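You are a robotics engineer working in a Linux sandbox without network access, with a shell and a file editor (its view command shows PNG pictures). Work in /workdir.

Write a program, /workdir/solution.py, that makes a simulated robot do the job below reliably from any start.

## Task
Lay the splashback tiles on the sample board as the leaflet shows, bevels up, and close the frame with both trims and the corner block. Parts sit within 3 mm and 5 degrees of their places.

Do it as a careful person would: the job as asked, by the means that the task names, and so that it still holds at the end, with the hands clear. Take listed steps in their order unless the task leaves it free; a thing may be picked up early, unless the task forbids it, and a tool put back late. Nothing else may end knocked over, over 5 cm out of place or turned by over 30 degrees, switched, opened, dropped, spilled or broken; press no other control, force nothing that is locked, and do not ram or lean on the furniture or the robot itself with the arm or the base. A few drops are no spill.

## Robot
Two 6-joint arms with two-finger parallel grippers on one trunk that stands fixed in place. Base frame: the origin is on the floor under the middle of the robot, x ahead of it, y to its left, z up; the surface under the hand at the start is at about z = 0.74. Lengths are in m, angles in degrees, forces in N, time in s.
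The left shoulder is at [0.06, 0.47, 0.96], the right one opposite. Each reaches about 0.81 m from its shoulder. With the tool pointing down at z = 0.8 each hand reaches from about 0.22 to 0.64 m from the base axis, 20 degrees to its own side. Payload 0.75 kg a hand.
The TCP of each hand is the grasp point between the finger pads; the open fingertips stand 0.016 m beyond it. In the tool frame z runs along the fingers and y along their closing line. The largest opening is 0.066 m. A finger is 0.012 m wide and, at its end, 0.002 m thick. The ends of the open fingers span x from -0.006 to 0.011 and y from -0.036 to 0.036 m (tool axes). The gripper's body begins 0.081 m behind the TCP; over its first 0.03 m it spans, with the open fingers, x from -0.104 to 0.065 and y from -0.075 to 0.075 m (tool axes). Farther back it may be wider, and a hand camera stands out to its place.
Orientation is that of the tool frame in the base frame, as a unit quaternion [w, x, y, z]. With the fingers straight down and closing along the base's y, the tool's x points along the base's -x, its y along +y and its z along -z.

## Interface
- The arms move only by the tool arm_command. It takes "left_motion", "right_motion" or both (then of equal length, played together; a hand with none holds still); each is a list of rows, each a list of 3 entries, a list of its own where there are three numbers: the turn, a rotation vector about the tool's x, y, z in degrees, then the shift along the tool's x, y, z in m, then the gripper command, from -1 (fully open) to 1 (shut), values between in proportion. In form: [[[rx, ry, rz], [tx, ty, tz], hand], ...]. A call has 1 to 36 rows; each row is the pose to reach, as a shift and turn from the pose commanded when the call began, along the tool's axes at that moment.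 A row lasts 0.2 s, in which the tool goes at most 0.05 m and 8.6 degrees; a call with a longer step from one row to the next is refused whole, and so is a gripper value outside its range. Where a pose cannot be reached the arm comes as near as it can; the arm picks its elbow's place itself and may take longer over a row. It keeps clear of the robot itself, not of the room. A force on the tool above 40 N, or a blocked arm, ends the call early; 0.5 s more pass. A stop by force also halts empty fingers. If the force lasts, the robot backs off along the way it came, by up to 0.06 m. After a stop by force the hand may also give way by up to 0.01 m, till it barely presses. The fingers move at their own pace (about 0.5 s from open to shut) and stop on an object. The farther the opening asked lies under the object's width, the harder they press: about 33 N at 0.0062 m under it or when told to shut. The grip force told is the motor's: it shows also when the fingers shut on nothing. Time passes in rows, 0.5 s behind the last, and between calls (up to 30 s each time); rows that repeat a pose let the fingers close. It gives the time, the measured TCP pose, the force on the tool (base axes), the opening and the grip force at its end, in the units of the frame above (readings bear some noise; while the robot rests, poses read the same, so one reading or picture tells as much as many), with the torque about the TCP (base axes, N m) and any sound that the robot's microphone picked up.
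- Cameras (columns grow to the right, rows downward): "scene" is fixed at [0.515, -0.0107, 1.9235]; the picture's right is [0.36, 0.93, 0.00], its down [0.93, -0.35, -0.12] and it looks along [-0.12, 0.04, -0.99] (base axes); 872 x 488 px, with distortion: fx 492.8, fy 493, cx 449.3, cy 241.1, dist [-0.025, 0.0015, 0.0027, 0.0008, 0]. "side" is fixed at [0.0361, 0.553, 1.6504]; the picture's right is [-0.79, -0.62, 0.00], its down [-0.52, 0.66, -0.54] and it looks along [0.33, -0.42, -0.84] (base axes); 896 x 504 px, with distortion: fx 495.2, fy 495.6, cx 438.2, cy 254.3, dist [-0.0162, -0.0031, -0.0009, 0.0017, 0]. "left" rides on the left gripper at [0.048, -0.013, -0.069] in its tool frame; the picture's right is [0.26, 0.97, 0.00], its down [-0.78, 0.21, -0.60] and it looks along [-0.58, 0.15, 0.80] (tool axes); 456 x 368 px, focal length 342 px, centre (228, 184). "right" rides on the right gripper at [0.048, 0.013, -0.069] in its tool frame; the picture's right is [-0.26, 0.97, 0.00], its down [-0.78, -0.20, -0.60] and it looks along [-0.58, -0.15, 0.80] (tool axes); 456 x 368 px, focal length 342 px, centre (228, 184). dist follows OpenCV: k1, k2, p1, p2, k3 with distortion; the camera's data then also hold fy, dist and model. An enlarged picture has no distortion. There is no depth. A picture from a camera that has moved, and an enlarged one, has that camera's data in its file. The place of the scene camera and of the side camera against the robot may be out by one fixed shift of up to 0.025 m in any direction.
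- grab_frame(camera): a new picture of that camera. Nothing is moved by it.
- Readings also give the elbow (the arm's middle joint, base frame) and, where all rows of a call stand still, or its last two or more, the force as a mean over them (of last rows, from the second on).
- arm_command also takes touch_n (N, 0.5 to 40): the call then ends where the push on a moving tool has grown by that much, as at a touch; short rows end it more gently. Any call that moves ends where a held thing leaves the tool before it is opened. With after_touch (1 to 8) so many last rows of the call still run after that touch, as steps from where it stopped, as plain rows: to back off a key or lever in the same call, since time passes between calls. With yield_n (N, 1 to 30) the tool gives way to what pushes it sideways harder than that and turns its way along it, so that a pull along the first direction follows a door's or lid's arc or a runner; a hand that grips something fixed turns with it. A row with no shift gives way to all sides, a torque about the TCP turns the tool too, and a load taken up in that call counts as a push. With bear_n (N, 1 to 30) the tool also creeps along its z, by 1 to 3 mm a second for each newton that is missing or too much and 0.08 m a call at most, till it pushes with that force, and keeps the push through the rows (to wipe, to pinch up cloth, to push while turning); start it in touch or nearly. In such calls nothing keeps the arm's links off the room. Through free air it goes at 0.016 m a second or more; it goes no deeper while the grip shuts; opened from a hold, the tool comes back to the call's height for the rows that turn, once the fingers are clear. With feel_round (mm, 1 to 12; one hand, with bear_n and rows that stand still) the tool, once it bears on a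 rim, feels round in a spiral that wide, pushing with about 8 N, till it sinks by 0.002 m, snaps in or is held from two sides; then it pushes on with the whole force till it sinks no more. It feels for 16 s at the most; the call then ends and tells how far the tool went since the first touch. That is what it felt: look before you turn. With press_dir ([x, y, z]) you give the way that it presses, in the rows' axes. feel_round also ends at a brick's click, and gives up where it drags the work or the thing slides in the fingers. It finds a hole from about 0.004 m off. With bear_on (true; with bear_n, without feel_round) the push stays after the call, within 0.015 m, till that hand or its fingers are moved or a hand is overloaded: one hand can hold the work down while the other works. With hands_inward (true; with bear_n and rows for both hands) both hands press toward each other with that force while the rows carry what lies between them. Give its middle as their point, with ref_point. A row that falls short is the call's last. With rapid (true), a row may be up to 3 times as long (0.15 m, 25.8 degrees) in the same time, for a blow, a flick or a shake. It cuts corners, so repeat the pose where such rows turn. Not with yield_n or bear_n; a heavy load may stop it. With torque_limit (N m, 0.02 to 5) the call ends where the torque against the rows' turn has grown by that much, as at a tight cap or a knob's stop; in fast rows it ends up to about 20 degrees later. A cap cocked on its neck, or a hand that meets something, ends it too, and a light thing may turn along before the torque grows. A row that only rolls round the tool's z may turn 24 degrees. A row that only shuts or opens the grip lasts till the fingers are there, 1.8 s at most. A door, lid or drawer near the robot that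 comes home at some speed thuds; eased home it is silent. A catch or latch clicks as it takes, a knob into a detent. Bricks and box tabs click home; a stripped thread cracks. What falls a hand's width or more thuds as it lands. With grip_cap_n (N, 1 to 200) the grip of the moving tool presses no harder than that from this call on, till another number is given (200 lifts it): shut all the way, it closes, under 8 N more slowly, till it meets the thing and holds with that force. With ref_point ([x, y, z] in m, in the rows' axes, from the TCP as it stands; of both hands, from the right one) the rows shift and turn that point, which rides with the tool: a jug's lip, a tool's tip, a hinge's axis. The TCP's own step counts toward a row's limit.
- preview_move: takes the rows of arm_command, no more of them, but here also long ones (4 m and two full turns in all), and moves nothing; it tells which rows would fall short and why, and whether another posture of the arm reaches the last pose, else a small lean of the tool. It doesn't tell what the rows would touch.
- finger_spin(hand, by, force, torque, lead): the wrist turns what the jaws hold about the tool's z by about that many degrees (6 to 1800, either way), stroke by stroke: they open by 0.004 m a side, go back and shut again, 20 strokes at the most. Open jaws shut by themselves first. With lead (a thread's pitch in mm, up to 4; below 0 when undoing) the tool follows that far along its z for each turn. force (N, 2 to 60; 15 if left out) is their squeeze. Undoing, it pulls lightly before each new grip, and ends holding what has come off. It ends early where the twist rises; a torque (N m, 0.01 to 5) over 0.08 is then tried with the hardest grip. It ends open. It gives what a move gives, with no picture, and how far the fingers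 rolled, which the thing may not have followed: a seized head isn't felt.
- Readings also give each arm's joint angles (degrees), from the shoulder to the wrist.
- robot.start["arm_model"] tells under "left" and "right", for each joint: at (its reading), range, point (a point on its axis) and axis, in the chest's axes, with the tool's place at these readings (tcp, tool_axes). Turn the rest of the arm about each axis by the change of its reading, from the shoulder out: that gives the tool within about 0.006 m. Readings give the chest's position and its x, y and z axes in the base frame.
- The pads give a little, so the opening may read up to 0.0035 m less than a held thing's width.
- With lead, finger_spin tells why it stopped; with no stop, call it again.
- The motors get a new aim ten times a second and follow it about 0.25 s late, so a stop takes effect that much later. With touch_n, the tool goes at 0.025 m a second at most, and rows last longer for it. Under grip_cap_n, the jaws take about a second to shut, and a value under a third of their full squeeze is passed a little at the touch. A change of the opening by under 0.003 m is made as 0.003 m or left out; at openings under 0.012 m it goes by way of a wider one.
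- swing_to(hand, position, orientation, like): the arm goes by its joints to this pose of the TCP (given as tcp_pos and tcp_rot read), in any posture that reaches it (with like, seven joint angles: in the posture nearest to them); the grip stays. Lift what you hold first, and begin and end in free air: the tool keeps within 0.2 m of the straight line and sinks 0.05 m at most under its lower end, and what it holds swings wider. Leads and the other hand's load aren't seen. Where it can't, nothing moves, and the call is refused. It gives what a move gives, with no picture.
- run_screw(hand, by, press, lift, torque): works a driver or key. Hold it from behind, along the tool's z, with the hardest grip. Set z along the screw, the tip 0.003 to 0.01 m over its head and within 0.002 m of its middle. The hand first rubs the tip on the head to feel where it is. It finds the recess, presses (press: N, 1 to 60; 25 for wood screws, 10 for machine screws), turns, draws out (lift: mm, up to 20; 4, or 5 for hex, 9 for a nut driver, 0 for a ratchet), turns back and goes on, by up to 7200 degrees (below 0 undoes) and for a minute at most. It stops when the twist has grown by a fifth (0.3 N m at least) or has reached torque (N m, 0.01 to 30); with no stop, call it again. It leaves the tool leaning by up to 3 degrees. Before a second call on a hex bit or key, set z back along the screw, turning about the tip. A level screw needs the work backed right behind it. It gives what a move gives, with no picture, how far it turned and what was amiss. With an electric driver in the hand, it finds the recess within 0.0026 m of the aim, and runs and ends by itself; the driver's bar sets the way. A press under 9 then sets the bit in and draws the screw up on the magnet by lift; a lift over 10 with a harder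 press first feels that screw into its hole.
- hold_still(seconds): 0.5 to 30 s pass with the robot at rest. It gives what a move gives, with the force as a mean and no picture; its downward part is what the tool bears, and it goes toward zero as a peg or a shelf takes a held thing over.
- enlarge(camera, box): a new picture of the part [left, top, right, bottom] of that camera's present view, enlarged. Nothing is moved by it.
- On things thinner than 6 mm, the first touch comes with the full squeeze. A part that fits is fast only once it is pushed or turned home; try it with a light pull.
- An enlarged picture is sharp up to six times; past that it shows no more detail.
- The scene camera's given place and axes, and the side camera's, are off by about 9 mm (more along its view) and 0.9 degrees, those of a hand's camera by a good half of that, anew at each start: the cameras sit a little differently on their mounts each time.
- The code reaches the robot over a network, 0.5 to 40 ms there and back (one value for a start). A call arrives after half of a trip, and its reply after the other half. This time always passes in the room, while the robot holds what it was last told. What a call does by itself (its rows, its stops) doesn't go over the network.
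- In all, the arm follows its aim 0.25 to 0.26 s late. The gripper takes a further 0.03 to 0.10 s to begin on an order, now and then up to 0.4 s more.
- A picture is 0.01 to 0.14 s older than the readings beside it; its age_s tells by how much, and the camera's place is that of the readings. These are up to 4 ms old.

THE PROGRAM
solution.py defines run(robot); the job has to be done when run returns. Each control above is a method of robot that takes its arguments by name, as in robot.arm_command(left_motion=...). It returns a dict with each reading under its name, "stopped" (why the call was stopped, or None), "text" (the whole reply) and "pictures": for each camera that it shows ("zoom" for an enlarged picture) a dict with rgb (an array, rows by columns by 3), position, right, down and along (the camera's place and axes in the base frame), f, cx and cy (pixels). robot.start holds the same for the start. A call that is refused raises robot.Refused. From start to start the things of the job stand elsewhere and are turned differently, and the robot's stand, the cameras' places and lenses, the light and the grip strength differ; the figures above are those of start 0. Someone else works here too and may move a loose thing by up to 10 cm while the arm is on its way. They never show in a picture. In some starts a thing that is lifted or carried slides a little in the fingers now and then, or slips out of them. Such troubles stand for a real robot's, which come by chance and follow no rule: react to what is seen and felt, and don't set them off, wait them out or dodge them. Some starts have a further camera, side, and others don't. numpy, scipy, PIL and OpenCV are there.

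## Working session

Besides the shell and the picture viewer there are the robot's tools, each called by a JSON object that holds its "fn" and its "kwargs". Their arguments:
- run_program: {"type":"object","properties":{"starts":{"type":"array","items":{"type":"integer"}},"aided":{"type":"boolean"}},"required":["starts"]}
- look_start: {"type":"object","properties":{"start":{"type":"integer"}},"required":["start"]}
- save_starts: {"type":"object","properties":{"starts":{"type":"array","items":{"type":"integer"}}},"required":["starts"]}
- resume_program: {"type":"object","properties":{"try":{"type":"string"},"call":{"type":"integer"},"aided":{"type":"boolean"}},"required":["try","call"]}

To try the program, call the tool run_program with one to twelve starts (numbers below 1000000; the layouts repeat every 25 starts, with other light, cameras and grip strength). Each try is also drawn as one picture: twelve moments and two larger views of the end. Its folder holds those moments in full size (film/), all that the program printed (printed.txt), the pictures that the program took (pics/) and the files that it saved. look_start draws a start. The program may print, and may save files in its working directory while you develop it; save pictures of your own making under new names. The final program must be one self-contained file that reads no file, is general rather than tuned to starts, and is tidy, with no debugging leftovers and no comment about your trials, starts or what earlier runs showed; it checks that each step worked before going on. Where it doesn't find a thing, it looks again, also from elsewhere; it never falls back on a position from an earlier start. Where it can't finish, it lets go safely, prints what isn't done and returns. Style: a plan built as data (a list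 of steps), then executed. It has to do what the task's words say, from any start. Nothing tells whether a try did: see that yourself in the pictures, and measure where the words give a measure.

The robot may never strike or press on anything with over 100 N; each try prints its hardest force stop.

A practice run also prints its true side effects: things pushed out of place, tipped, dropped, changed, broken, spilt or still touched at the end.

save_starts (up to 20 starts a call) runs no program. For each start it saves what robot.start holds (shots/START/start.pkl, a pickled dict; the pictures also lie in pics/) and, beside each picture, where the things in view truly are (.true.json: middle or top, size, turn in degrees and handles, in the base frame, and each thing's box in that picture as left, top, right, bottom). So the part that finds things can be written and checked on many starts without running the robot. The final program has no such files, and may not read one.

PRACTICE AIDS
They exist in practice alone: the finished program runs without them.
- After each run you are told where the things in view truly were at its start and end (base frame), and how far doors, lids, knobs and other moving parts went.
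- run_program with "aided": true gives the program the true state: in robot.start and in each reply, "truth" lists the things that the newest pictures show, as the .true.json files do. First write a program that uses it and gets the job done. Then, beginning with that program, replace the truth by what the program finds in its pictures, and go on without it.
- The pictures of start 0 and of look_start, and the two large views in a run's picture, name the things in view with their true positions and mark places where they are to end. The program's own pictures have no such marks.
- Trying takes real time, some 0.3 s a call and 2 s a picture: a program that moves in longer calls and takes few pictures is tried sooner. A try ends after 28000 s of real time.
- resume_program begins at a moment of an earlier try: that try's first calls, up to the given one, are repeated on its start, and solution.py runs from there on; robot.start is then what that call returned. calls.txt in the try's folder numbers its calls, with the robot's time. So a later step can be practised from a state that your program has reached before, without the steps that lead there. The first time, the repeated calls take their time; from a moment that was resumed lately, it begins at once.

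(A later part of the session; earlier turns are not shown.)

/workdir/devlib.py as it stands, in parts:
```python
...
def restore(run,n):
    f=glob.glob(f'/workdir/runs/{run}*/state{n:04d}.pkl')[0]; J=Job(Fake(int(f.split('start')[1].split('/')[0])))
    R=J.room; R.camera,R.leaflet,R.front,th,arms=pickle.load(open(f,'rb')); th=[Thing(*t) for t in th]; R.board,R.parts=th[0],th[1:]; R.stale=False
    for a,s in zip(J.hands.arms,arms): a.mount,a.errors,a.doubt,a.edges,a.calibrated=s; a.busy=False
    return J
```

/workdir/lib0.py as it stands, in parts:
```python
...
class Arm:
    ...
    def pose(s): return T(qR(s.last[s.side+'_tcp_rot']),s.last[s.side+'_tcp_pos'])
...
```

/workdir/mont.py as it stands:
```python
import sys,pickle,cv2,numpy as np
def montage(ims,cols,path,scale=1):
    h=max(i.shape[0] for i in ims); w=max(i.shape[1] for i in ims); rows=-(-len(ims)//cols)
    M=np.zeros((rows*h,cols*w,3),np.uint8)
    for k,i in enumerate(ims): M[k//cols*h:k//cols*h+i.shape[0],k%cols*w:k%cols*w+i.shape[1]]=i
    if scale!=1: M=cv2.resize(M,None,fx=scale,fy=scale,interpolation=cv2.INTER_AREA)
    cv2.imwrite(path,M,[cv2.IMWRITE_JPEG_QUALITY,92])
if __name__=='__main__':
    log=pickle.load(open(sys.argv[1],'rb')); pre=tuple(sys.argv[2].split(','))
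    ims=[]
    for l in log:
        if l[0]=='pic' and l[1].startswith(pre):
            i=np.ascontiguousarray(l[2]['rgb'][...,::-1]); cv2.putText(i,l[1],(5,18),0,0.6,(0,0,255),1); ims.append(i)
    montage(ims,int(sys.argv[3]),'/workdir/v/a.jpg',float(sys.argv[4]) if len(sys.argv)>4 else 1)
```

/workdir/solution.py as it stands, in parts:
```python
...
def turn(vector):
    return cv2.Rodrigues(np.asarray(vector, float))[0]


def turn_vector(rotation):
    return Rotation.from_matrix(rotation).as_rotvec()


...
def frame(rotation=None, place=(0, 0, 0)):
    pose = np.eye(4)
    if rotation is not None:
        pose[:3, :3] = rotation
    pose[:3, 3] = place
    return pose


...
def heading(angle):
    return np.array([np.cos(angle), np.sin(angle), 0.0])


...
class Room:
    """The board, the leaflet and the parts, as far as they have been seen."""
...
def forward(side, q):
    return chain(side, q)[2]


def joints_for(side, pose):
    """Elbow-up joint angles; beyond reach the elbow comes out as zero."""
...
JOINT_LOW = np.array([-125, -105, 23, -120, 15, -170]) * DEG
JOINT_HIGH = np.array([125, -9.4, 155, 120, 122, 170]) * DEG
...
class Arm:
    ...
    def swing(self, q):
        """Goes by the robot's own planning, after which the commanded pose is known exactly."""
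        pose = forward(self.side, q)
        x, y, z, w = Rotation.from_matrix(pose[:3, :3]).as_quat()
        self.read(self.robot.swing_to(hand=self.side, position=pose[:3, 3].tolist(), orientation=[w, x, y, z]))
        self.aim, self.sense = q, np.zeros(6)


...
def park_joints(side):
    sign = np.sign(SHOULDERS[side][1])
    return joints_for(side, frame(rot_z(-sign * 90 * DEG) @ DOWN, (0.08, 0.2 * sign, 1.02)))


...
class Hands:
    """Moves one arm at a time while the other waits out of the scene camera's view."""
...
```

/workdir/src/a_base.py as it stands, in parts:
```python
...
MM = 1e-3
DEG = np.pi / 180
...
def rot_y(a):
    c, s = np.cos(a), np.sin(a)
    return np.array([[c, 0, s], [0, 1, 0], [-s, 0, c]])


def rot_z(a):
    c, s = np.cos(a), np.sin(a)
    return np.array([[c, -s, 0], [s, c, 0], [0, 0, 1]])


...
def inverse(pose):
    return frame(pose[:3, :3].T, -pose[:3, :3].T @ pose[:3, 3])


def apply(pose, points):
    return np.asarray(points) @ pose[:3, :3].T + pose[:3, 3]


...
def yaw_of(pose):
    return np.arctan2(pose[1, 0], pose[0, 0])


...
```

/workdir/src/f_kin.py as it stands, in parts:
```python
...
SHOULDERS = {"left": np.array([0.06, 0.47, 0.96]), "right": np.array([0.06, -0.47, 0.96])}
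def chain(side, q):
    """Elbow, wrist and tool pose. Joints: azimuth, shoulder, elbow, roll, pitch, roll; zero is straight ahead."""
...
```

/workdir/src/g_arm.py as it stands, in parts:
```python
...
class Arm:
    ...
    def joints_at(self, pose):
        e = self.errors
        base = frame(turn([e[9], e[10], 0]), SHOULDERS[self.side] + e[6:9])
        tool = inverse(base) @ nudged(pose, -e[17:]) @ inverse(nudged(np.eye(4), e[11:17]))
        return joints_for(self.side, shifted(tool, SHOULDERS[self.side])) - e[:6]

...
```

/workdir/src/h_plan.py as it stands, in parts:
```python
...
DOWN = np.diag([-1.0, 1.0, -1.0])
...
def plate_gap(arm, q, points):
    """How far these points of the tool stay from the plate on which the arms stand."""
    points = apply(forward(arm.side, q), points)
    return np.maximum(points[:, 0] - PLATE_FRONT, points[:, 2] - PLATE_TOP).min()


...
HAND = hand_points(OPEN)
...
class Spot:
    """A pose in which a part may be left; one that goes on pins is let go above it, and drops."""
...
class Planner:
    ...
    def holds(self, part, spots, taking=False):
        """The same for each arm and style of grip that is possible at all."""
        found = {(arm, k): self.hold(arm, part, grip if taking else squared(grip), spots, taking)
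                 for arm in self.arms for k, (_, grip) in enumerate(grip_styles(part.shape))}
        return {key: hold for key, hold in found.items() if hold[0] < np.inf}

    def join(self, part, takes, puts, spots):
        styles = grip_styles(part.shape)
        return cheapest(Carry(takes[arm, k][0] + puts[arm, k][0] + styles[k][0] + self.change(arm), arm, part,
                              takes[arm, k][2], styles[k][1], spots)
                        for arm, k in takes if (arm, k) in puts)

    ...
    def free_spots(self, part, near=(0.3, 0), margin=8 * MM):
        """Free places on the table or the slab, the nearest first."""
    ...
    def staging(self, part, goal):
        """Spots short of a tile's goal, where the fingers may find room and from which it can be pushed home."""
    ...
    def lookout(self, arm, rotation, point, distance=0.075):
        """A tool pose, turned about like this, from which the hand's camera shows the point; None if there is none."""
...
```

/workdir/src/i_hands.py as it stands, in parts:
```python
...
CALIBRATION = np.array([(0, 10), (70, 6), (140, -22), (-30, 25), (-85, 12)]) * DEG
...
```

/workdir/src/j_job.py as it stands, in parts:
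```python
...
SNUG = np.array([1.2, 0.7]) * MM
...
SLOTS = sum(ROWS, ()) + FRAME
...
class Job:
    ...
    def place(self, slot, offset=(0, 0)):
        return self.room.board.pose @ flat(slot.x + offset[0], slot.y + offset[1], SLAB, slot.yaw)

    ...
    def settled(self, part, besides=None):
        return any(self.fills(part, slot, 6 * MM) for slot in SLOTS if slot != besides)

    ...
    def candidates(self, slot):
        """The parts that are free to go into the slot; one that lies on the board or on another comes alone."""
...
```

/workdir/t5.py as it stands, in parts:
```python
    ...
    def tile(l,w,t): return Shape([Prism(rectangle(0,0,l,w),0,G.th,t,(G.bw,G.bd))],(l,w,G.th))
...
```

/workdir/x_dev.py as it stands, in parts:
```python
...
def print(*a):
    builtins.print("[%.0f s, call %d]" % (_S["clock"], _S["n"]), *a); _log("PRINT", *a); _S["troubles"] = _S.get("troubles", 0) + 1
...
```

```bash
cd /workdir && head -40 runs/030_start113/trace.txt | cut -c1-260; cat src/g_arm.py
```

```text
   0.0    0 DO ('prepare', [])
   4.0   11   survey: pics to #8; 17 parts, missing []; laid: 
   4.0   11   CALIBRATE right
  32.5   13     set_fingers: asked 33.0 width 33.0 force 0.1
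  33.7   15     set_fingers: asked 66.0 width 66.0 force 0.0
  33.7   17     look#9 True fits 1 share 0.93 of 813 tool moved [-2.6 -0.4 -3.1] [-1.4 -2.6 -0.7] refuted 
  38.4   19     look#10 True fits 1 share 0.95 of 521 tool moved [-0.7  1.2  0.4] [-0.6  0.2  0. ] refuted 
  42.9   21     look#11 True fits 1 share 0.97 of 80 tool moved [ 3.2 -2.   0.6] [ 0.3 -0.   0. ] refuted 
  51.7   24     look#12 True fits 1 share 0.93 of 534 tool moved [-0.2 -1.1 -0.4] [-0.1  0.1 -0.1] refuted 
  57.1   26     look#13 True fits 1 share 0.95 of 537 tool moved [ 0.1 -0.6 -0.1] [ 0.1  0.  -0. ] refuted 
  57.1   26   calibrate: errors [ 1.   0.3  0.1 -3.4 -0.5  2.9] [-6.2  0.2 -0.5]
  57.1   26   CALIBRATE left
  67.7   30     set_fingers: asked 33.0 width 33.0 force 0.1
  68.8   32     set_fingers: asked 66.0 width 66.0 force 0.0
  68.8   34     look#14 True fits 1 share 0.85 of 740 tool moved [-5.6 -3.7  1.4] [-1.1  0.7 -0.8] refuted 
  73.3   36     look#15 True fits 1 share 0.97 of 578 tool moved [ 0.3  0.1 -1.5] [ 0.3 -0.1  0. ] refuted 
  77.4   38     look#16 True fits 1 share 0.99 of 163 tool moved [-2.5 -2.  -1.1] [ 0.2 -0.1 -0.1] refuted 
  84.5   39       TEXT ["left hand out of reach, approached as far as the arm can: row 32 (row 32: the arm would meet the robot's body; short by 0.003 m and 3.0 degrees)"]
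  85.2   40     !! trouble in calibrate the left arm does not get where it is sent
  85.2   40   PRINT Trouble: the left arm does not get where it is sent.
  85.2   40   LET_GO 
  88.2   50   survey: pics to #25; 17 parts, missing []; laid: 
  88.2   50   CALIBRATE right
  95.4   52     set_fingers: asked 33.0 width 33.0 force 0.1
  96.5   54     set_fingers: asked 66.0 width 66.0 force 0.1
  96.5   56     look#26 True fits 1 share 0.93 of 827 tool moved [-0.2  0.3 -0.7] [-0.1 -0.1  0. ] refuted 
 101.1   58     look#27 True fits 1 share 0.94 of 543 tool moved [0.1 0.2 0.7] [-0.   0.2  0. ] refuted 
 105.6   60     look#28 True fits 1 share 0.97 of 79 tool moved [ 0.7 -0.3  0.7] [0.2 0.1 0. ] refuted 
 114.7   63     look#29 True fits 1 share 0.92 of 528 tool moved [ 0.  -0.  -0.1] [-0.1  0.  -0.1] refuted 
 120.0   65     look#30 True fits 1 share 0.93 of 538 tool moved [ 0.4 -0.5  0.2] [0.2 0.1 0. ] refuted 
 120.0   65   calibrate: errors [ 1.1  0.3 -0.  -3.4 -0.4  2.9] [-5.9 -0.3 -0.7]
 120.0   65   CALIBRATE left
 130.9   69     set_fingers: asked 33.0 width 33.0 force 0.0
 132.0   71     set_fingers: asked 66.0 width 66.0 force 0.0
 132.0   73     look#31 True fits 1 share 0.85 of 690 tool moved [0.  0.8 1.4] [-0.1  0.1  0. ] refuted 
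 136.5   75     look#32 True fits 1 share 0.98 of 567 tool moved [ 0.1 -0.7 -1.6] [ 0.1 -0.   0.1] refuted 
 140.6   77     look#33 True fits 1 share 0.99 of 164 tool moved [-1.8 -0.8 -1.2] [ 0.2 -0.1 -0.1] refuted 
 147.9   78       TEXT ["left hand out of reach, approached as far as the arm can: row 33 (row 33: the arm would meet the robot's body; short by 0.004 m and 5.0 degrees)"]
 148.6   79     !! trouble in calibrate the left arm does not get where it is sent
 148.6   79   PRINT Trouble: the left arm does not get where it is sent.


# ---------------------------------------------------------------- one arm

OPEN = 66 * MM
JOINT_ZERO = np.array([0, 78.77, 11.23, 0, 0, 0]) * DEG
JOINT_LOW = np.array([-125, -105, 23, -120, 15, -170]) * DEG
JOINT_HIGH = np.array([125, -9.4, 155, 120, 122, 170]) * DEG
JOINT_LEVER = np.array([0.6, 0.55, 0.35, 0.2, 0.2, 0.1])
JOINT_STIFFNESS = np.array([70, 270, 260, 38, 38, 20])
JOINT_SIGN = {"left": np.array([-1, 1, 1, -1, 1, -1]), "right": np.ones(6)}
# What may part the true tool from the read one: joint zeros, the base, the fingers, and a local rest.
LOCAL_SPREAD = spread(0.7, 0.5, 0.15, 0.15)
ERROR_SPREAD = np.r_[np.array([1.5, 0.8, 0.8, 2.2, 2.2, 2.2]) * DEG, np.array([25, 25, 4]) * MM,
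                     0.3 * DEG, 0.3 * DEG, spread(1, 1.5, 0.3, 0.3), LOCAL_SPREAD]


def between(start, end, share):
    return nudged(start, difference(end, start) * share)


class Arm:
    """Keeps track of an arm's command, friction and errors; poses are true ones, in the room."""

    def __init__(self, robot, side):
        self.robot, self.side = robot, side
        self.mount = camera_mount(side)
        self.errors, self.doubt = np.zeros(len(ERROR_SPREAD)), np.diag(ERROR_SPREAD ** 2)
        self.edges = np.zeros((2, 6))
        self.sense = np.zeros(6)
        self.opening = OPEN
        self.busy, self.calibrated = True, False
        self.load = self.grip = self.source = None
        self.read(robot.start)
        self.aim = self.q - friction_band(self.q)[0]
        self.looked_at = self.q

    def read(self, reply):
        side = self.side
        q = np.radians(reply[f"{side}_joint angles"])[[0, 1, 3, 4, 5, 6]] * JOINT_SIGN[side] - JOINT_ZERO
        miss = reply[f"{side}_tcp_pos"] - forward(side, q)[:3, 3]
        self.q = q + np.linalg.pinv(rates(lambda v: forward(side, v), q)[:3]) @ miss
        self.width, self.stopped = reply[f"{side}_gripper_width"], reply.get("stopped")
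        self.force = reply[f"{side}_contact_force"]

    def tool_at(self, q, errors=None):
        e = self.errors if errors is None else errors
        base = frame(turn([e[9], e[10], 0]), SHOULDERS[self.side] + e[6:9])
        tool = shifted(forward(self.side, q + e[:6]), -SHOULDERS[self.side]) @ nudged(np.eye(4), e[11:17])
        return nudged(base @ tool, e[17:])

    def joints_at(self, pose):
        e = self.errors
        base = frame(turn([e[9], e[10], 0]), SHOULDERS[self.side] + e[6:9])
        tool = inverse(base) @ nudged(pose, -e[17:]) @ inverse(nudged(np.eye(4), e[11:17]))
        return joints_for(self.side, shifted(tool, SHOULDERS[self.side])) - e[:6]

    @property
    def tool(self):
        return self.tool_at(self.q)

    def expected_camera(self, view):
        """The pose of the hand's camera for this view, its covariance, and its rates over the errors."""
        q = self.q + np.linalg.pinv(rates(lambda v: forward(self.side, v), self.q), 0.02) @ difference(
            view.given @ inverse(camera_mount(self.side)), forward(self.side, self.q))
        kept = np.r_[np.ones(17), np.full(6, np.exp(-np.linalg.norm(q - self.looked_at) / (40 * DEG)))]
        self.errors, self.looked_at = self.errors * kept, q
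        self.doubt = self.doubt * np.outer(kept, kept) + np.diag((1 - kept ** 2) * ERROR_SPREAD ** 2)
        change = rates(lambda e: self.tool_at(q, e) @ self.mount, self.errors)
        covariance = change @ self.doubt @ change.T + np.diag(spread(0.15, 0.15, 0.04, 0.04) ** 2)
        return self.tool_at(q) @ self.mount, covariance, change

    def learn(self, expected, found):
        """Takes in where a fit, begun from expected_camera, has found the camera."""
        camera, covariance, change = expected
        gain = self.doubt @ change.T @ np.linalg.inv(covariance)
        self.errors = self.errors + gain @ difference(found.camera, camera)
        self.doubt = self.doubt - gain @ (covariance - found.covariance) @ gain.T

    def lag(self, q, sense):
        middle, half = friction_band(q)
        return middle - sense * half + np.where(sense > 0, self.edges[0], self.edges[1]) * np.abs(sense)

    def send(self, aims, opening=None):
        """Plays joint commands as rows, splitting any that is too long."""
        self.opening = self.opening if opening is None else opening
        grip = float(np.clip(1 - 2 * self.opening / OPEN, -1, 1))
        steps = []
        for last, aim in zip([self.aim] + list(aims), aims):
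            step = difference(forward(self.side, aim), forward(self.side, last))
            count = int(max(np.linalg.norm(step[:3]) / 0.045, np.linalg.norm(step[3:]) / (7.8 * DEG))) + 1
            steps += [last + (aim - last) * (k + 1) / count for k in range(count)]
        for first in range(0, len(steps), 36):
            origin = inverse(forward(self.side, self.aim))
            moves = [origin @ forward(self.side, aim) for aim in steps[first:first + 36]]
            rows = [[np.degrees(turn_vector(m[:3, :3])).tolist(), m[:3, 3].tolist(), grip] for m in moves]
            self.read(self.robot.arm_command(**{f"{self.side}_motion": rows}))
            self.aim = steps[first:first + 36][-1]
            if self.stopped:
                self.aim, self.sense = self.q - friction_band(self.q)[0], np.zeros(6)
                raise Trouble(f"the {self.side} arm was stopped: {self.stopped}")

    def set_fingers(self, opening):
        self.send([self.aim] * 2, opening)

    def follow(self, path, opening=None, free=True):
        """Runs along a path of joint angles, with each command set beyond its joint's friction."""
        path, start = np.clip(path, JOINT_LOW - DEG, JOINT_HIGH + 0.6 * DEG), self.q
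        idle = np.abs(path - start).max(0) * JOINT_LEVER < 0.25 * MM
        aims, anchor = [], start
        for q in path:
            moved = np.abs(q - anchor) > 0.02 * DEG
            self.sense = np.where(moved, np.sign(q - anchor), self.sense) * ~idle
            anchor = np.where(moved, q, anchor)
            aims.append(q - self.lag(q, self.sense))
        self.send(aims, opening)
        if free:
            moved = (self.q - start) * self.sense > 0.3 * DEG
            surprise = np.clip(self.q - path[-1], -0.6 * DEG, 0.6 * DEG) * moved * 0.3
            self.edges += surprise * np.array([self.sense > 0, self.sense < 0])

    def line(self, start, end, speed):
        """Joint angles along a straight line, easing into its end."""
        step = difference(end, start)
        length = max(np.linalg.norm(step[:3]), np.linalg.norm(step[3:]) * 0.15)
        shares = 1 - (1 - np.linspace(0, 1, int(length / (speed * 0.2)) + 3)[1:]) ** 1.5
        return [self.joints_at(between(start, end, share)) for share in shares]

    def loaded(self, q, force):
        """Where the soft joints have to be sent for the fingertips to exert this force at q."""
        return q + force @ rates(lambda v: forward(self.side, v) @ frame(None, TIP), q)[:3] / JOINT_STIFFNESS

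    def glide(self, pose, speed=0.06, **options):
        self.follow(self.line(self.tool, pose, speed), **options)

    def nudge(self, steps):
        """Adds these joint steps to the present commands, one row for each."""
        aims = [self.aim]
        for step in steps:
            sense = np.where(np.abs(step) * JOINT_LEVER > 0.1 * MM, np.sign(step), self.sense)
            aims.append(aims[-1] + step + (sense - self.sense) * friction_band(self.q)[1] * 0.6)
            self.sense = sense
        self.send(aims[1:])

    def settle(self, miss, tolerance, tries):
        """Shrinks miss(tool pose) without the shoulder and the elbow, whose jerks are too long for that."""
        for _ in range(tries):
            left = miss(self.tool)
            if np.abs(left).max() < tolerance:
                break
            ease = np.array([0.6 * (np.abs(left).max() > 1.6 * MM), 0, 0, 1, 1, 1])
            rate = np.array([miss(self.tool_at(self.q + step)) - left for step in np.diag(ease) * 1e-4]).T / 1e-4
            self.nudge([-ease * np.linalg.solve(rate.T @ rate + 0.04 ** 2 * np.eye(6), rate.T @ left)])

    def rock(self, force, spin):
        """Exerts this force and turns the hand by this angle, one way and then the other."""
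        swing = (self.loaded(self.q, force) - self.q) * (1, 0, 0, 1, 1, 1) + np.eye(6)[5] * spin
        self.nudge(np.outer(np.diff(np.sin(np.linspace(0, 2 * np.pi, 17))), swing))

    def dip(self, q, depth):
        """The joint step by which the shoulder alone lowers the tool by this depth."""
        return np.eye(6)[1] * depth / np.linalg.norm((forward(self.side, q)[:3, 3] - SHOULDERS[self.side])[:2])

    def descend(self, pose):
        """Goes down to the pose; tells by how much the tool stays above it."""
        self.glide(pose)
        for _ in range(2):
            if (self.tool - pose)[2, 3] > 1.2 * MM and self.force[2] < 11:
                self.nudge([self.dip(self.q, (self.tool - pose)[2, 3] - 0.5 * MM)])
        return (self.tool - pose)[2, 3]

    def swing(self, q):
        """Goes by the robot's own planning, after which the commanded pose is known exactly."""
        pose = forward(self.side, q)
        x, y, z, w = Rotation.from_matrix(pose[:3, :3]).as_quat()
        self.read(self.robot.swing_to(hand=self.side, position=pose[:3, 3].tolist(), orientation=[w, x, y, z]))
        self.aim, self.sense = q, np.zeros(6)
```

```bash
cd /workdir && cat devlib.py && ls runs/030_start119/ | head -60 | tr '\n' ' '; sed -n 412,424p runs/030_start119/trace.txt | cut -c1-330
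```

```text
import glob,pickle,json,os
for _f in sorted(glob.glob('/workdir/src/*.py')): exec(compile(open(_f).read(),_f,'exec'))
np.set_printoptions(precision=2,suppress=True,linewidth=170)
from mont import montage
def overlay(view,camera,things,reach=3,scale=1):
    im=np.ascontiguousarray(view.rgb[...,::-1]).astype(np.uint8)
    im[view.clear==0]=im[view.clear==0]//2+np.uint8([60,0,60])
    im=cv2.resize(im,None,fx=scale,fy=scale,interpolation=cv2.INTER_CUBIC)
    e=find_edges(view,camera,things,reach)
    if len(e.owner)==0: return im
    poses=np.array([t.pose for t in things]); P=np.einsum('nij,nj->ni',poses[e.owner,:3,:3],e.local)+poses[e.owner,:3,3]
    px=view.project(camera,P); miss=((px-e.pixel)*e.normal).sum(1)
    for p,m,w in zip(px,miss,e.weight):
        c=(0,255,0) if (w>0.15 and abs(m)<1.2) else (0,0,255)
        cv2.circle(im,tuple(np.int32(np.round(((p+0.5)*scale-0.5)*16)).tolist()),14,c,-1,cv2.LINE_AA,4)
    return im
def truth(s):
    th={}
    for f in glob.glob(f'/workdir/shots/{s%25}/pics/*.true.json'):
        for t in json.load(open(f))['things']: th[(t['name'],tuple(t['centre']))]=t
    return list(th.values())
class Fake:
    class Refused(Exception): pass
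    def __init__(s,n): s.start=pickle.load(open(f'/workdir/shots/{n%25}/start.pkl','rb'))
def restore(run,n):
    f=glob.glob(f'/workdir/runs/{run}*/state{n:04d}.pkl')[0]; J=Job(Fake(int(f.split('start')[1].split('/')[0])))
    R=J.room; R.camera,R.leaflet,R.front,th,arms=pickle.load(open(f,'rb')); th=[Thing(*t) for t in th]; R.board,R.parts=th[0],th[1:]; R.stale=False
    for a,s in zip(J.hands.arms,arms): a.mount,a.errors,a.doubt,a.edges,a.calibrated=s; a.busy=False
    return J
calls.txt film film.png pics pics.pkl printed.txt solution.py state0014.pkl state0064.pkl state0074.pkl state0085.pkl state0096.pkl state0115.pkl state0126.pkl state0137.pkl state0149.pkl state0165.pkl state0181.pkl state0192.pkl state0204.pkl state0216.pkl state0232.pkl state0242.pkl state0254.pkl state0269.pkl state0280.pkl state0290.pkl state0307.pkl state0317.pkl state0327.pkl state0339.pkl state0350.pkl state0366.pkl state0378.pkl state0389.pkl state0401.pkl state0419.pkl state0430.pkl state0441.pkl state0457.pkl state0468.pkl state0480.pkl state0492.pkl state0504.pkl state0515.pkl state0526.pkl state0537.pkl state0548.pkl state0559.pkl state0570.pkl state0581.pkl state0592.pkl state0603.pkl state0614.pkl state0625.pkl state0636.pkl state0647.pkl state0658.pkl state0669.pkl state0680.pkl  792.2  476     glide: miss [ 0.8 -0.6  1.9] rot [ 0.2 -0.4  0. ] F [ 7.2  4.3 -4. ]
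 798.7  480   survey: pics to #119; 17 parts, missing []; laid: 0:1.1,1.0/0.1 1:1.2,0.5/-0.0 2:1.0,-0.0/0.2 3:1.4,-0.1/-0.1 4:1.4,0.6/0.0 5:1.5,1.1/0.0 6:0.6,0.5/-0.4 7:1.5,0.9/0.1 8:1.9,1.4/0.1
 798.7  480 DO ('lay', ['the black tile in row 3, place 3'])
 807.7  482   look#120 True fits 1 share 1.00 of 68 tool moved [ 0.1 -0.1 -0. ] [-0. -0. -0.] black tile [55. 13.] [55. 13.] vs guess [-0.1 -0.1  0.   0.  -0.   0. ] b(118.9 272.9 0.0 | -0.0 -0.0 83.9)  refuted 
 807.7  482   BEAR_ON left at [742.4 380.5 763.7] shift [-75.   0.   0.] tilt 33
 812.3  484     look#121 True fits 1 share 0.98 of 42 tool moved [-0.1  0.1  0.5] [ 0. -0.  0.] refuted 
 813.7  485     set_fingers: asked 0.0 width 0.0 force 22.9
 813.7  485     settle x0 [0.1 0.3] -> [0.1 0.3]
 815.2  486     glide: miss [0.2 0.4 0.6] rot [ 0.2 -0.1 -0.1] F [-7.2  1.5  3.1]
 821.1  488   bear_on: height -0.1
 828.1  492   survey: pics to #122; 17 parts, missing []; laid: 0:1.1,1.1/0.1 1:1.2,0.5/-0.0 2:1.0,-0.0/0.2 3:1.4,-0.1/-0.1 4:1.4,0.6/0.0 5:1.5,1.1/0.0 6:0.6,0.5/-0.4 7:1.5,0.9/0.1 8:1.9,1.4/0.1
 836.2  494   look#123 True fits 1 share 0.99 of 79 tool moved [ 0.1 -0.1 -0.3] [-0. -0. -0.] black tile [54. 24.] [55. 24.] vs guess [0.  0.3 0.  0.  0.  0. ] b(38.4 275.3 0.0 | -0.0 -0.0 83.3)  refuted 
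 836.2  494   BEAR_ON left at [667.5 381.7 764.8] shift [-30.   0.   0.] tilt 15
```

```bash
cd /workdir && cat > t45.py <<'E'
from devlib import *
import sys,time
run,n=sys.argv[1],int(sys.argv[2])
J=restore(run,n); R=J.room; P=J.planner
print('front',R.front,'board',R.board.place, [ (a.errors[:6]/DEG, a.errors[6:9]/MM) for a in J.hands.arms])
slot=SLOTS[9]; goal=J.place(slot,SNUG); tile,=J.candidates(slot)
print(tile.place, [ (p.kind,p.place[:2].round(3)) for p in R.parts if not J.settled(p)])
spots=P.staging(tile,goal); puts=P.holds(tile,spots); takes=P.holds(tile,[Spot(0,tile.pose)],True)
print('puts',[(a.side,k) for a,k in puts]); print('takes',[(a.side,k) for a,k in takes])
for sp in P.free_spots(tile):
    m=P.holds(tile,[sp],True)
    print(sp.pose[:3,3],round(yaw_of(sp.pose)/DEG),sum(a.side=='left' for a,k in m),sum(a.side=='right' for a,k in m), bool(P.join(tile,m,puts,spots)), bool(P.join(tile,takes,m,[sp])))
E
python3 t45.py 030_start119 504 2>&1 | cut -c1-900 | awk 'NR<=4 || ($0 ~ /True True/) || NR%12==0' | head -50
```

```text
front 0.3023121179666823 board [0.63 0.11 0.74] [(array([-0.06, -0.06,  0.28,  0.04, -0.91,  2.74]), array([ 9.22, 11.86, -0.05])), (array([-0.44, -0.44,  0.22,  1.39, -1.63, -0.66]), array([ 6.27, 11.49,  0.13]))]
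[0.63 0.39 0.74] [('grey tile', array([0.34, 0.22])), ('grey tile', array([0.48, 0.51])), ('half tile', array([ 0.65, -0.3 ])), ('half tile', array([ 0.37, -0.39])), ('short trim', array([ 0.54, -0.51])), ('corner block', array([ 0.31, -0.41])), ('long trim', array([ 0.32, -0.01])), ('black tile', array([0.63, 0.39]))]
puts [('right', 0), ('right', 1), ('right', 2), ('right', 3), ('right', 4), ('right', 5), ('right', 6), ('right', 7), ('right', 8), ('right', 9), ('right', 10), ('right', 11), ('right', 12), ('right', 13), ('right', 14), ('right', 15), ('right', 16), ('right', 17), ('right', 18), ('right', 19), ('right', 20), ('right', 21), ('right', 22), ('right', 23), ('right', 24), ('right', 25), ('right', 26), ('right', 27), ('right', 28), ('right', 29)]
takes [('left', 0), ('left', 1), ('left', 2), ('left', 3), ('left', 4), ('left', 5), ('left', 6), ('left', 7), ('left', 8), ('left', 9), ('left', 10), ('left', 11), ('left', 12), ('left', 13), ('left', 14), ('left', 15), ('left', 16), ('left', 17), ('left', 18), ('left', 19), ('left', 20), ('left', 21), ('left', 22), ('left', 23), ('left', 24), ('left', 25), ('left', 26), ('left', 27), ('left', 28), ('left', 29)]
[ 0.38 -0.12  0.74] 90 0 0 False False
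[0.45 0.21 0.74] 30 30 0 False True
[ 0.35 -0.24  0.74] 60 0 29 True False
[0.5  0.21 0.74] 120 30 0 False True
[0.53 0.21 0.74] 90 30 0 False True
[0.48 0.24 0.74] 60 30 0 False True
[ 0.35 -0.27  0.74] 90 0 30 True False
[ 0.38 -0.27  0.74] 90 0 30 True False
[0.58 0.21 0.74] 60 24 0 False True
[ 0.43 -0.27  0.74] 60 0 30 True False
[0.45 0.27 0.74] 30 30 0 False True
[0.55 0.24 0.74] 30 30 0 False True
[ 0.48 -0.27  0.74] 0 0 28 True False
[ 0.5  -0.27  0.74] 0 0 29 True False
[ 0.58 -0.24  0.74] 0 0 0 False False
[ 0.4  -0.3   0.74] 150 0 30 True False
[ 0.53 -0.27  0.74] 150 0 29 True False
[ 0.43 -0.3   0.74] 150 0 30 True False
[ 0.45 -0.3   0.74] 150 0 30 True False
[ 0.55 -0.27  0.74] 150 0 30 True False
[ 0.48 -0.3   0.74] 150 0 30 True False
[0.5  0.3  0.74] 60 30 0 False True
[0.53 0.3  0.74] 60 30 0 False True
[0.55 0.3  0.74] 60 30 0 False True
[0.58 0.3  0.74] 60 30 0 False True
```

```bash
cd /workdir && sed -n 38,42p runs/030_start113/calls.txt | cut -c1-400; cat src/f_kin.py; grep -h "would meet" runs/*/trace.txt | sed -E 's/.*TEXT//' | cut -c1-200 | sort | uniq -c | sort -rn | head; grep -l "would meet" runs/*/trace.txt
```

```text
38 77.4 s grab_frame
39 84.5 s arm_command
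40 85.2 s arm_command
41 88.2 s swing_to
42 88.2 s enlarge


# ---------------------------------------------------------------- arm kinematics

UPPER_ARM, FOREARM, WRIST_TO_TCP = 0.30585, 0.3, 0.19973
TOOL_IN_WRIST = np.array([[0, 0, 1.0], [0, 1, 0], [-1, 0, 0]])
SHOULDERS = {"left": np.array([0.06, 0.47, 0.96]), "right": np.array([0.06, -0.47, 0.96])}


def chain(side, q):
    """Elbow, wrist and tool pose. Joints: azimuth, shoulder, elbow, roll, pitch, roll; zero is straight ahead."""
    rotation = rot_z(q[0]) @ rot_y(q[1])
    elbow = SHOULDERS[side] + rotation[:, 0] * UPPER_ARM
    rotation = rotation @ rot_y(q[2])
    wrist = elbow + rotation[:, 0] * FOREARM
    rotation = rotation @ rot_x(q[3]) @ rot_y(q[4]) @ rot_x(q[5])
    return elbow, wrist, frame(rotation @ TOOL_IN_WRIST, wrist + rotation[:, 0] * WRIST_TO_TCP)


def forward(side, q):
    return chain(side, q)[2]


def joints_for(side, pose):
    """Elbow-up joint angles; beyond reach the elbow comes out as zero."""
    wrist = pose[:3, 3] - WRIST_TO_TCP * pose[:3, 2] - SHOULDERS[side]
    bend = np.arccos(np.clip((wrist @ wrist - UPPER_ARM ** 2 - FOREARM ** 2) / (2 * UPPER_ARM * FOREARM), -1, 1))
    lift = -np.arctan2(wrist[2], np.hypot(*wrist[:2])) \
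        - np.arctan2(FOREARM * np.sin(bend), UPPER_ARM + FOREARM * np.cos(bend))
    azimuth = np.arctan2(wrist[1], wrist[0])
    m = (rot_z(azimuth) @ rot_y(lift + bend)).T @ pose[:3, :3] @ TOOL_IN_WRIST.T
    return np.array([azimuth, lift, bend, np.arctan2(m[1, 0], -m[2, 0]),
                     np.arccos(np.clip(m[0, 0], -1, 1)), np.arctan2(m[0, 1], m[0, 2])])


def camera_mount(side):
    """Where the hand's camera is said to sit in the tool frame."""
    s = 1 if side == "right" else -1
    axes = np.array([(-0.2568 * s, 0.9665, 0), (-0.7751, -0.2061 * s, -0.5973), (-0.5773, -0.1533 * s, 0.802)])
    return frame(Rotation.from_matrix(axes.T).as_matrix(), (47.8 * MM, 12.7 * MM * s, -69.65 * MM))


def friction_band(q):
    """Reading minus command of each joint: the middle of its range of rest, and half its width."""
    upper, fore = np.cos(q[1]), np.cos(q[1] + q[2])
    hand = fore * np.cos(q[4]) - np.sin(q[1] + q[2]) * np.sin(q[4]) * np.cos(q[3])
    elbow = 4.1 * fore + 0.9 * hand
    shoulder = 6.95 * upper + elbow
    return (np.array([0, 0.137 * shoulder, 0.1 * elbow, 0, 0.4 * hand, 0]) * DEG,
            np.array([0.13, 0.1 * shoulder, 0.35, 0.14, 0.25, 0.2]) * DEG)
      2  ["left hand out of reach, approached as far as the arm can: row 35 (row 35: the arm would meet the robot's body; short by 0.005 m and 5.0 degrees)"]
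      2  ["left hand out of reach, approached as far as the arm can: row 33 (row 33: the arm would meet the robot's body; short by 0.003 m and 4.0 degrees)"]
      1  ["left hand out of reach, approached as far as the arm can: row 4 (row 4: the arm would meet the robot's body; short by 0.008 m and 7.0 degrees)"]
      1  ["left hand out of reach, approached as far as the arm can: row 34 (row 34: the arm would meet the robot's body; short by 0.005 m and 5.0 degrees)"]
      1  ["left hand out of reach, approached as far as the arm can: row 34 (row 34: the arm would meet the robot's body; short by 0.003 m and 4.0 degrees)"]
      1  ["left hand out of reach, approached as far as the arm can: row 33 (row 33: the arm would meet the robot's body; short by 0.004 m and 5.0 degrees)"]
      1  ["left hand out of reach, approached as far as the arm can: row 33 (row 33: the arm would meet the robot's body; short by 0.003 m and 3.0 degrees)"]
      1  ["left hand out of reach, approached as far as the arm can: row 32 (row 32: the arm would meet the robot's body; short by 0.003 m and 3.0 degrees)"]
      1  ["left hand out of reach, approached as far as the arm can: row 1 (row 1: the arm would meet the robot's body; short by 0.038 m and 4.0 degrees)"]
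runs/024_start37/trace.txt
runs/030_start113/trace.txt
```

```bash
cd /workdir && python3 t23.py v 19 | grep -v push | cut -c1-150; grep "CARRY" runs/030_start119/trace.txt | head -12 | cut -c1-120
```

```text
  carry left black tile [360. 338.] -> [-51.  -52.6] cost 2.3 tilt 35 off 0
  carry right black tile [ 335. -275.] -> [ -51.5 -150.8] cost 2.2 tilt 35 off 0
  carry left black tile [442. 214.] -> [-189.3 -100.3] cost 1.5 tilt 12 off 0
  carry right black tile [426.  -0.] -> [ -40.6 -249.7] cost 1.2 tilt 12 off 0
  carry right half tile [ 494. -343.] -> [-133.2  -28.6] cost 3.7 tilt 43 off 0
  carry left grey tile [538. 214.] -> [ -87.6 -101.7] cost 1.7 tilt 37 off 0
  carry left grey tile [527. 363.] -> [-148.  -200.6] cost 4.3 tilt 43 off -13
  carry right half tile [ 644. -421.] -> [ -77.5 -283.7] cost 0.7 tilt 12 off 0
  carry left black tile [630. 197.] -> [-135.9  -52.4] cost 1.6 tilt 30 off 0
  carry right green tile [ 429. -526.] -> [-134.1 -152.8] cost 1.1 tilt 12 off 0
  drag black tile [0.73 0.37] [-0.07  0.    0.  ] 33
  drag black tile [0.66 0.37] [-0.03  0.    0.  ] 15
  carry left black tile [628. 372.] -> [-190.4 -100.7] cost 1.0 tilt 12 off 0
  carry right black tile [425.  -1.] -> [-134.6 -251.6] cost 0.7 tilt 12 off 0
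  carry right half tile [ 358. -398.] -> [-175.1  -45.2] cost 1.9 tilt 35 off 0
  carry right half tile [ 634. -317.] -> [-174.6 -266.2] cost 0.9 tilt 12 off 0
  carry left grey tile [472. 500.] -> [-184.4 -101.7] cost 0.9 tilt 12 off 0
  carry left grey tile [329. 208.] -> [-186.9 -200.7] cost 3.3 tilt 35 off 0
  carry right corner block [ 299. -423.] -> [-207.  -305.8] cost 0.3 tilt 0 off 0
  carry right long trim [313. -27.] -> [-207.  -148.9] cost 1.7 tilt 12 off 0
  carry right short trim [ 531. -526.] -> [ -99.5 -305.8] cost 1.8 tilt 0 off 0
  91.5   46   CARRY left black tile [370.7 349.4 740. ] cost 2.4 tilt 35 off 0 spots 38
 180.4   96   CARRY right black tile [ 345.4 -263.   740. ] cost 2.4 tilt 35 off 0 spots 46
 271.4  149   CARRY left black tile [453.  226.2 740. ] cost 1.6 tilt 12 off 0 spots 1
 299.5  165   CARRY right black tile [451.3   0.9 751.6] cost 1.3 tilt 22 off 0 spots 34
 361.7  216   CARRY right half tile [ 504.5 -330.5  740. ] cost 3.7 tilt 43 off 0 spots 36
 433.7  254   CARRY left grey tile [548.9 225.8 740. ] cost 1.8 tilt 37 off 0 spots 44
 496.7  290   CARRY left grey tile [537.9 374.9 740. ] cost 4.4 tilt 43 off -13 spots 46
 599.3  350   CARRY right half tile [ 655.  -408.8  740. ] cost 0.7 tilt 12 off 0 spots 43
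 662.5  401   CARRY left black tile [641.5 209.  740. ] cost 1.8 tilt 30 off 0 spots 30
 733.4  441   CARRY right green tile [ 439.7 -513.5  740. ] cost 1.0 tilt 12 off 0 spots 42
```

```bash
cd /workdir && cat > t46.py <<'E'
from devlib import *
J=restore('030_start113',50); H=J.hands; R=J.room; arm=H.arms[0]; print(arm.side)
shoulder, board = SHOULDERS[arm.side], R.board.pose
corner = apply(board, np.clip(apply(inverse(board), shoulder), (-0.17, -0.27, 0), (-0.03, -0.03, 0)))
sights = sorted((p.place for p in R.parts), key=lambda p: np.linalg.norm(p - (corner + shoulder) / 2))
for (spin, tilt), sight in zip(CALIBRATION, [corner] * 2 + sights[:2] + [corner] + sights):
    rotation = rot_z(np.arctan2(*(sight - shoulder)[1::-1]) + spin) @ rot_y(-tilt) @ DOWN
    lo = H.planner.lookout(arm, rotation, sight, 0.12)
    q=arm.joints_at(lo); e,w,t=chain(arm.side,q)
    print(sight,'q',q/DEG,'elbow',e,'wrist',w,'tcp',t[:3,3],'plate',plate_gap(arm,q,HAND))
    p=apply(t,HAND); d=np.hypot(p[:,0]-0.06,p[:,1]-0.47); i=d.argmin(); print('   nearest to axis',d[i].round(3),p[i])
E
python3 t46.py; grep -B6 -A3 "would meet" runs/024_start37/trace.txt | cut -c1-220
```

```text
left
[0.39 0.22 0.74] q [-37.27 -70.42 110.97   1.52  39.57  -1.17] elbow [0.14 0.41 1.25] wrist [0.32 0.27 1.05] tcp [0.35 0.25 0.86] plate 0.083912710385044
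   nearest to axis 0.281 [0.28 0.3  0.94]
[0.39 0.22 0.74] q [-43.2  -59.55  93.3    8.28  55.05 -80.87] elbow [0.17 0.36 1.22] wrist [0.35 0.19 1.06] tcp [0.37 0.21 0.86] plate 0.10575139245124587
   nearest to axis 0.325 [0.3  0.25 0.96]
[0.29 0.34 0.74] q [-10.11 -86.16 134.56 -33.32  34.97 -94.33] elbow [0.08 0.47 1.27] wrist [0.28 0.43 1.04] tcp [0.3  0.36 0.85] plate 0.043908724077485556
   nearest to axis 0.162 [0.21 0.4  0.94]
[0.29 0.47 0.74] q [  35.4  -101.06  152.64  -40.72   34.4    97.42] elbow [0.01 0.44 1.26] wrist [0.16 0.54 1.03] tcp [0.24 0.5  0.84] plate 0.009592844364619685
   nearest to axis 0.076 [0.14 0.47 0.92]
[0.39 0.22 0.74] q [-24.79 -65.88 104.76 -13.25  53.42 105.37] elbow [0.17 0.42 1.24] wrist [0.39 0.32 1.05] tcp [0.37 0.29 0.85] plate 0.10481864859472212
   nearest to axis 0.278 [0.29 0.32 0.96]
1414.3  916       follow: slot[ 0.1 -0.7 28.4] max 28.5 b(-206.9 -149.6 40.0 | 0.1 -0.0 -90.1) F [ 1.3 -0.4 -3.6]
1414.3  916     glide: miss [-0.1 -1.2  0.7] rot [-0.1 -0.   0.2] F [ 1.3 -0.4 -3.6]
1423.2  918     follow:  b(-241.7 52.7 39.4 | 0.2 0.1 59.6) F [-0.5  0.   2.9]
1425.4  919       follow:  b(-241.0 51.5 1.2 | -0.2 0.1 59.9) F [ 0.8 -1.5  2.8]
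1425.4  919     glide: miss [ 0.7 -1.2  1.2] rot [-0.2 -0.3  0.3] F [ 0.8 -1.5  2.8]
1426.3  920     set_fingers: asked 23.0 width 22.9 force 0.0
1437.0  923         TEXT ["left hand out of reach, approached as far as the arm can: row 4 (row 4: the arm would meet the robot's body; short by 0.008 m and 7.0 degrees)"]
1437.0  923       !! trouble in park the left arm does not get where it is sent
1437.0  923     PRINT While letting go: the left arm does not get where it is sent.
1437.8  924         TEXT ["left hand out of reach, approached as far as the arm can: row 1 (row 1: the arm would meet the robot's body; short by 0.038 m and 4.0 degrees)"]
1437.8  924     glide: miss [ 0.   0.1 -0. ] rot [-0.1 -0.   0. ] F [ 3.  -9.5  0.5]
1442.0  939   survey: pics to #269; 17 parts, missing []; laid: 0:0.9,0.7/0.1 1:0.9,-0.5/-0.1 2:0.7,-0.2/-0.2 3:1.0,1.1/0.0 4:1.0,1.6/-0.0 5:1.0,1.5/-0.1 6:-0.0,-0.0/-0.1 7:1.0,0.4/-0.7 8:1.2,0.7/0.2 9:0.5,0.6/-0.6 10:1.
1442.0  939   CARRY left long trim [274.5 241.2 740. ] cost 2.0 tilt 12 off 0 spots 4
```

View /workdir/runs/030_start113/film.png

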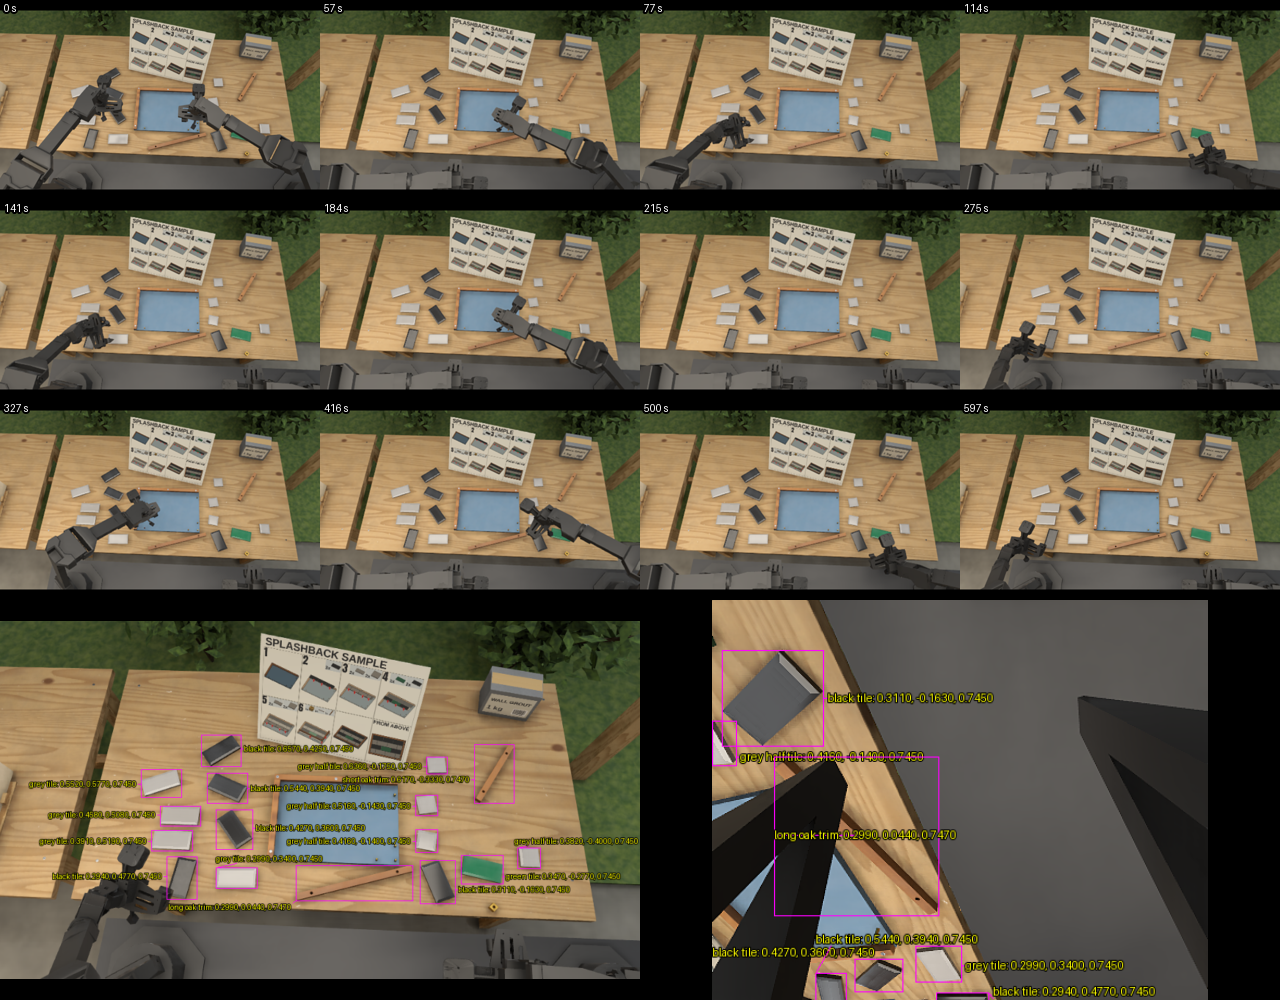

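```bash
cd /workdir && cat > x_body.py <<'E'

import pickle
def run(robot):
    hands = Hands(robot, Room(robot)); out = []
    left, right = hands.arms
    right.swing(park_joints("right"))
    home = joints_for("left", frame(DOWN, (0.38, 0.40, 0.95)))
    left.swing(home)
    rng = np.random.default_rng(1)
    while len(out) < 900:
        lean = turn(heading(rng.uniform(0, 2 * np.pi)) * rng.uniform(0, 46) * DEG)
        pose = frame(lean @ rot_z(rng.uniform(0, 2 * np.pi)) @ DOWN, (rng.uniform(0.12, 0.36), rng.uniform(0.1, 0.7), rng.uniform(0.755, 0.93)))
        q = joints_for("left", pose)
        if not (np.minimum(q - JOINT_LOW, JOINT_HIGH - q) > 0).all(): continue
        p = apply(pose, HAND)
        col = np.hypot(p[:, 0] - 0.06, p[:, 1] - 0.47).min(); pl = plate_gap(left, q, HAND)
        if pl < -0.02 or col < 0.04 or (col > 0.16 and pl > 0.03 and q[2] < 140 * DEG): continue
        m = inverse(forward("left", home)) @ pose
        r = robot.preview_move(left_motion=[[np.degrees(turn_vector(m[:3, :3])).tolist(), m[:3, 3].tolist(), -1]])
        out.append((q, r["text"]))
    pickle.dump(out, open("body.pkl", "wb")); print(out[0][1]); print(sum("body" in t for _, t in out))
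E
cat src/*.py x_body.py > solution.py
```

```text
(no output)
```

{"fn": "run_program", "kwargs": {"starts": [13]}}

```text
start 13: the program ran to its end; ended at 31 s after 902 calls; force stops 0; side effects: none; picture: runs/031_start13/film.png
truly, at the start (base frame, m): black tile middle [0.294, 0.477, 0.745], turned 172.0 degrees; black tile middle [0.427, 0.36, 0.745], turned 39.0 degrees; black tile middle [0.311, -0.163, 0.745], turned -159.0 degrees; grey half tile middle [0.382, -0.4, 0.745], turned -90.0 degrees; grey tile middle [0.299, 0.34, 0.745], turned -88.0 degrees; grey tile middle [0.458, 0.508, 0.745], turned -90.0 degrees; grey half tile middle [0.516, -0.143, 0.745], turned -80.0 degrees; black tile middle [0.544, 0.394, 0.745], turned -113.0 degrees; green tile middle [0.347, -0.277, 0.745], turned -102.0 degrees; black tile middle [0.657, 0.425, 0.745], turned 128.0 degrees; grey half tile middle [0.416, -0.14, 0.745], turned -9.0 degrees; grey tile middle [0.391, 0.519, 0.745], turned -90.0 degrees; grey tile middle [0.552, 0.577, 0.745], turned -68.0 degrees; grey half tile middle [0.636, -0.175, 0.745], turned -86.0 degrees; short oak trim middle [0.617, -0.333, 0.747], turned -32.0 degrees; long oak trim middle [0.299, 0.044, 0.747], turned 106.0 degrees
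truly, at the end (base frame, m): black tile middle [0.294, 0.477, 0.745], turned 172.0 degrees; black tile middle [0.427, 0.36, 0.745], turned 39.0 degrees; black tile middle [0.311, -0.163, 0.745], turned -159.0 degrees; grey half tile middle [0.382, -0.4, 0.745], turned -90.0 degrees; grey tile middle [0.299, 0.34, 0.745], turned -88.0 degrees; grey tile middle [0.458, 0.508, 0.745], turned -90.0 degrees; grey half tile middle [0.516, -0.143, 0.745], turned -80.0 degrees; black tile middle [0.544, 0.394, 0.745], turned -113.0 degrees; green tile middle [0.347, -0.277, 0.745], turned -102.0 degrees; black tile middle [0.657, 0.425, 0.745], turned 128.0 degrees; grey half tile middle [0.416, -0.14, 0.745], turned -9.0 degrees; grey tile middle [0.391, 0.519, 0.745], turned -90.0 degrees; grey tile middle [0.552, 0.577, 0.745], turned -68.0 degrees; grey half tile middle [0.636, -0.175, 0.745], turned -86.0 degrees; short oak trim middle [0.617, -0.333, 0.747], turned -32.0 degrees; long oak trim middle [0.299, 0.044, 0.747], turned 106.0 degrees
every row is in reach
126
```

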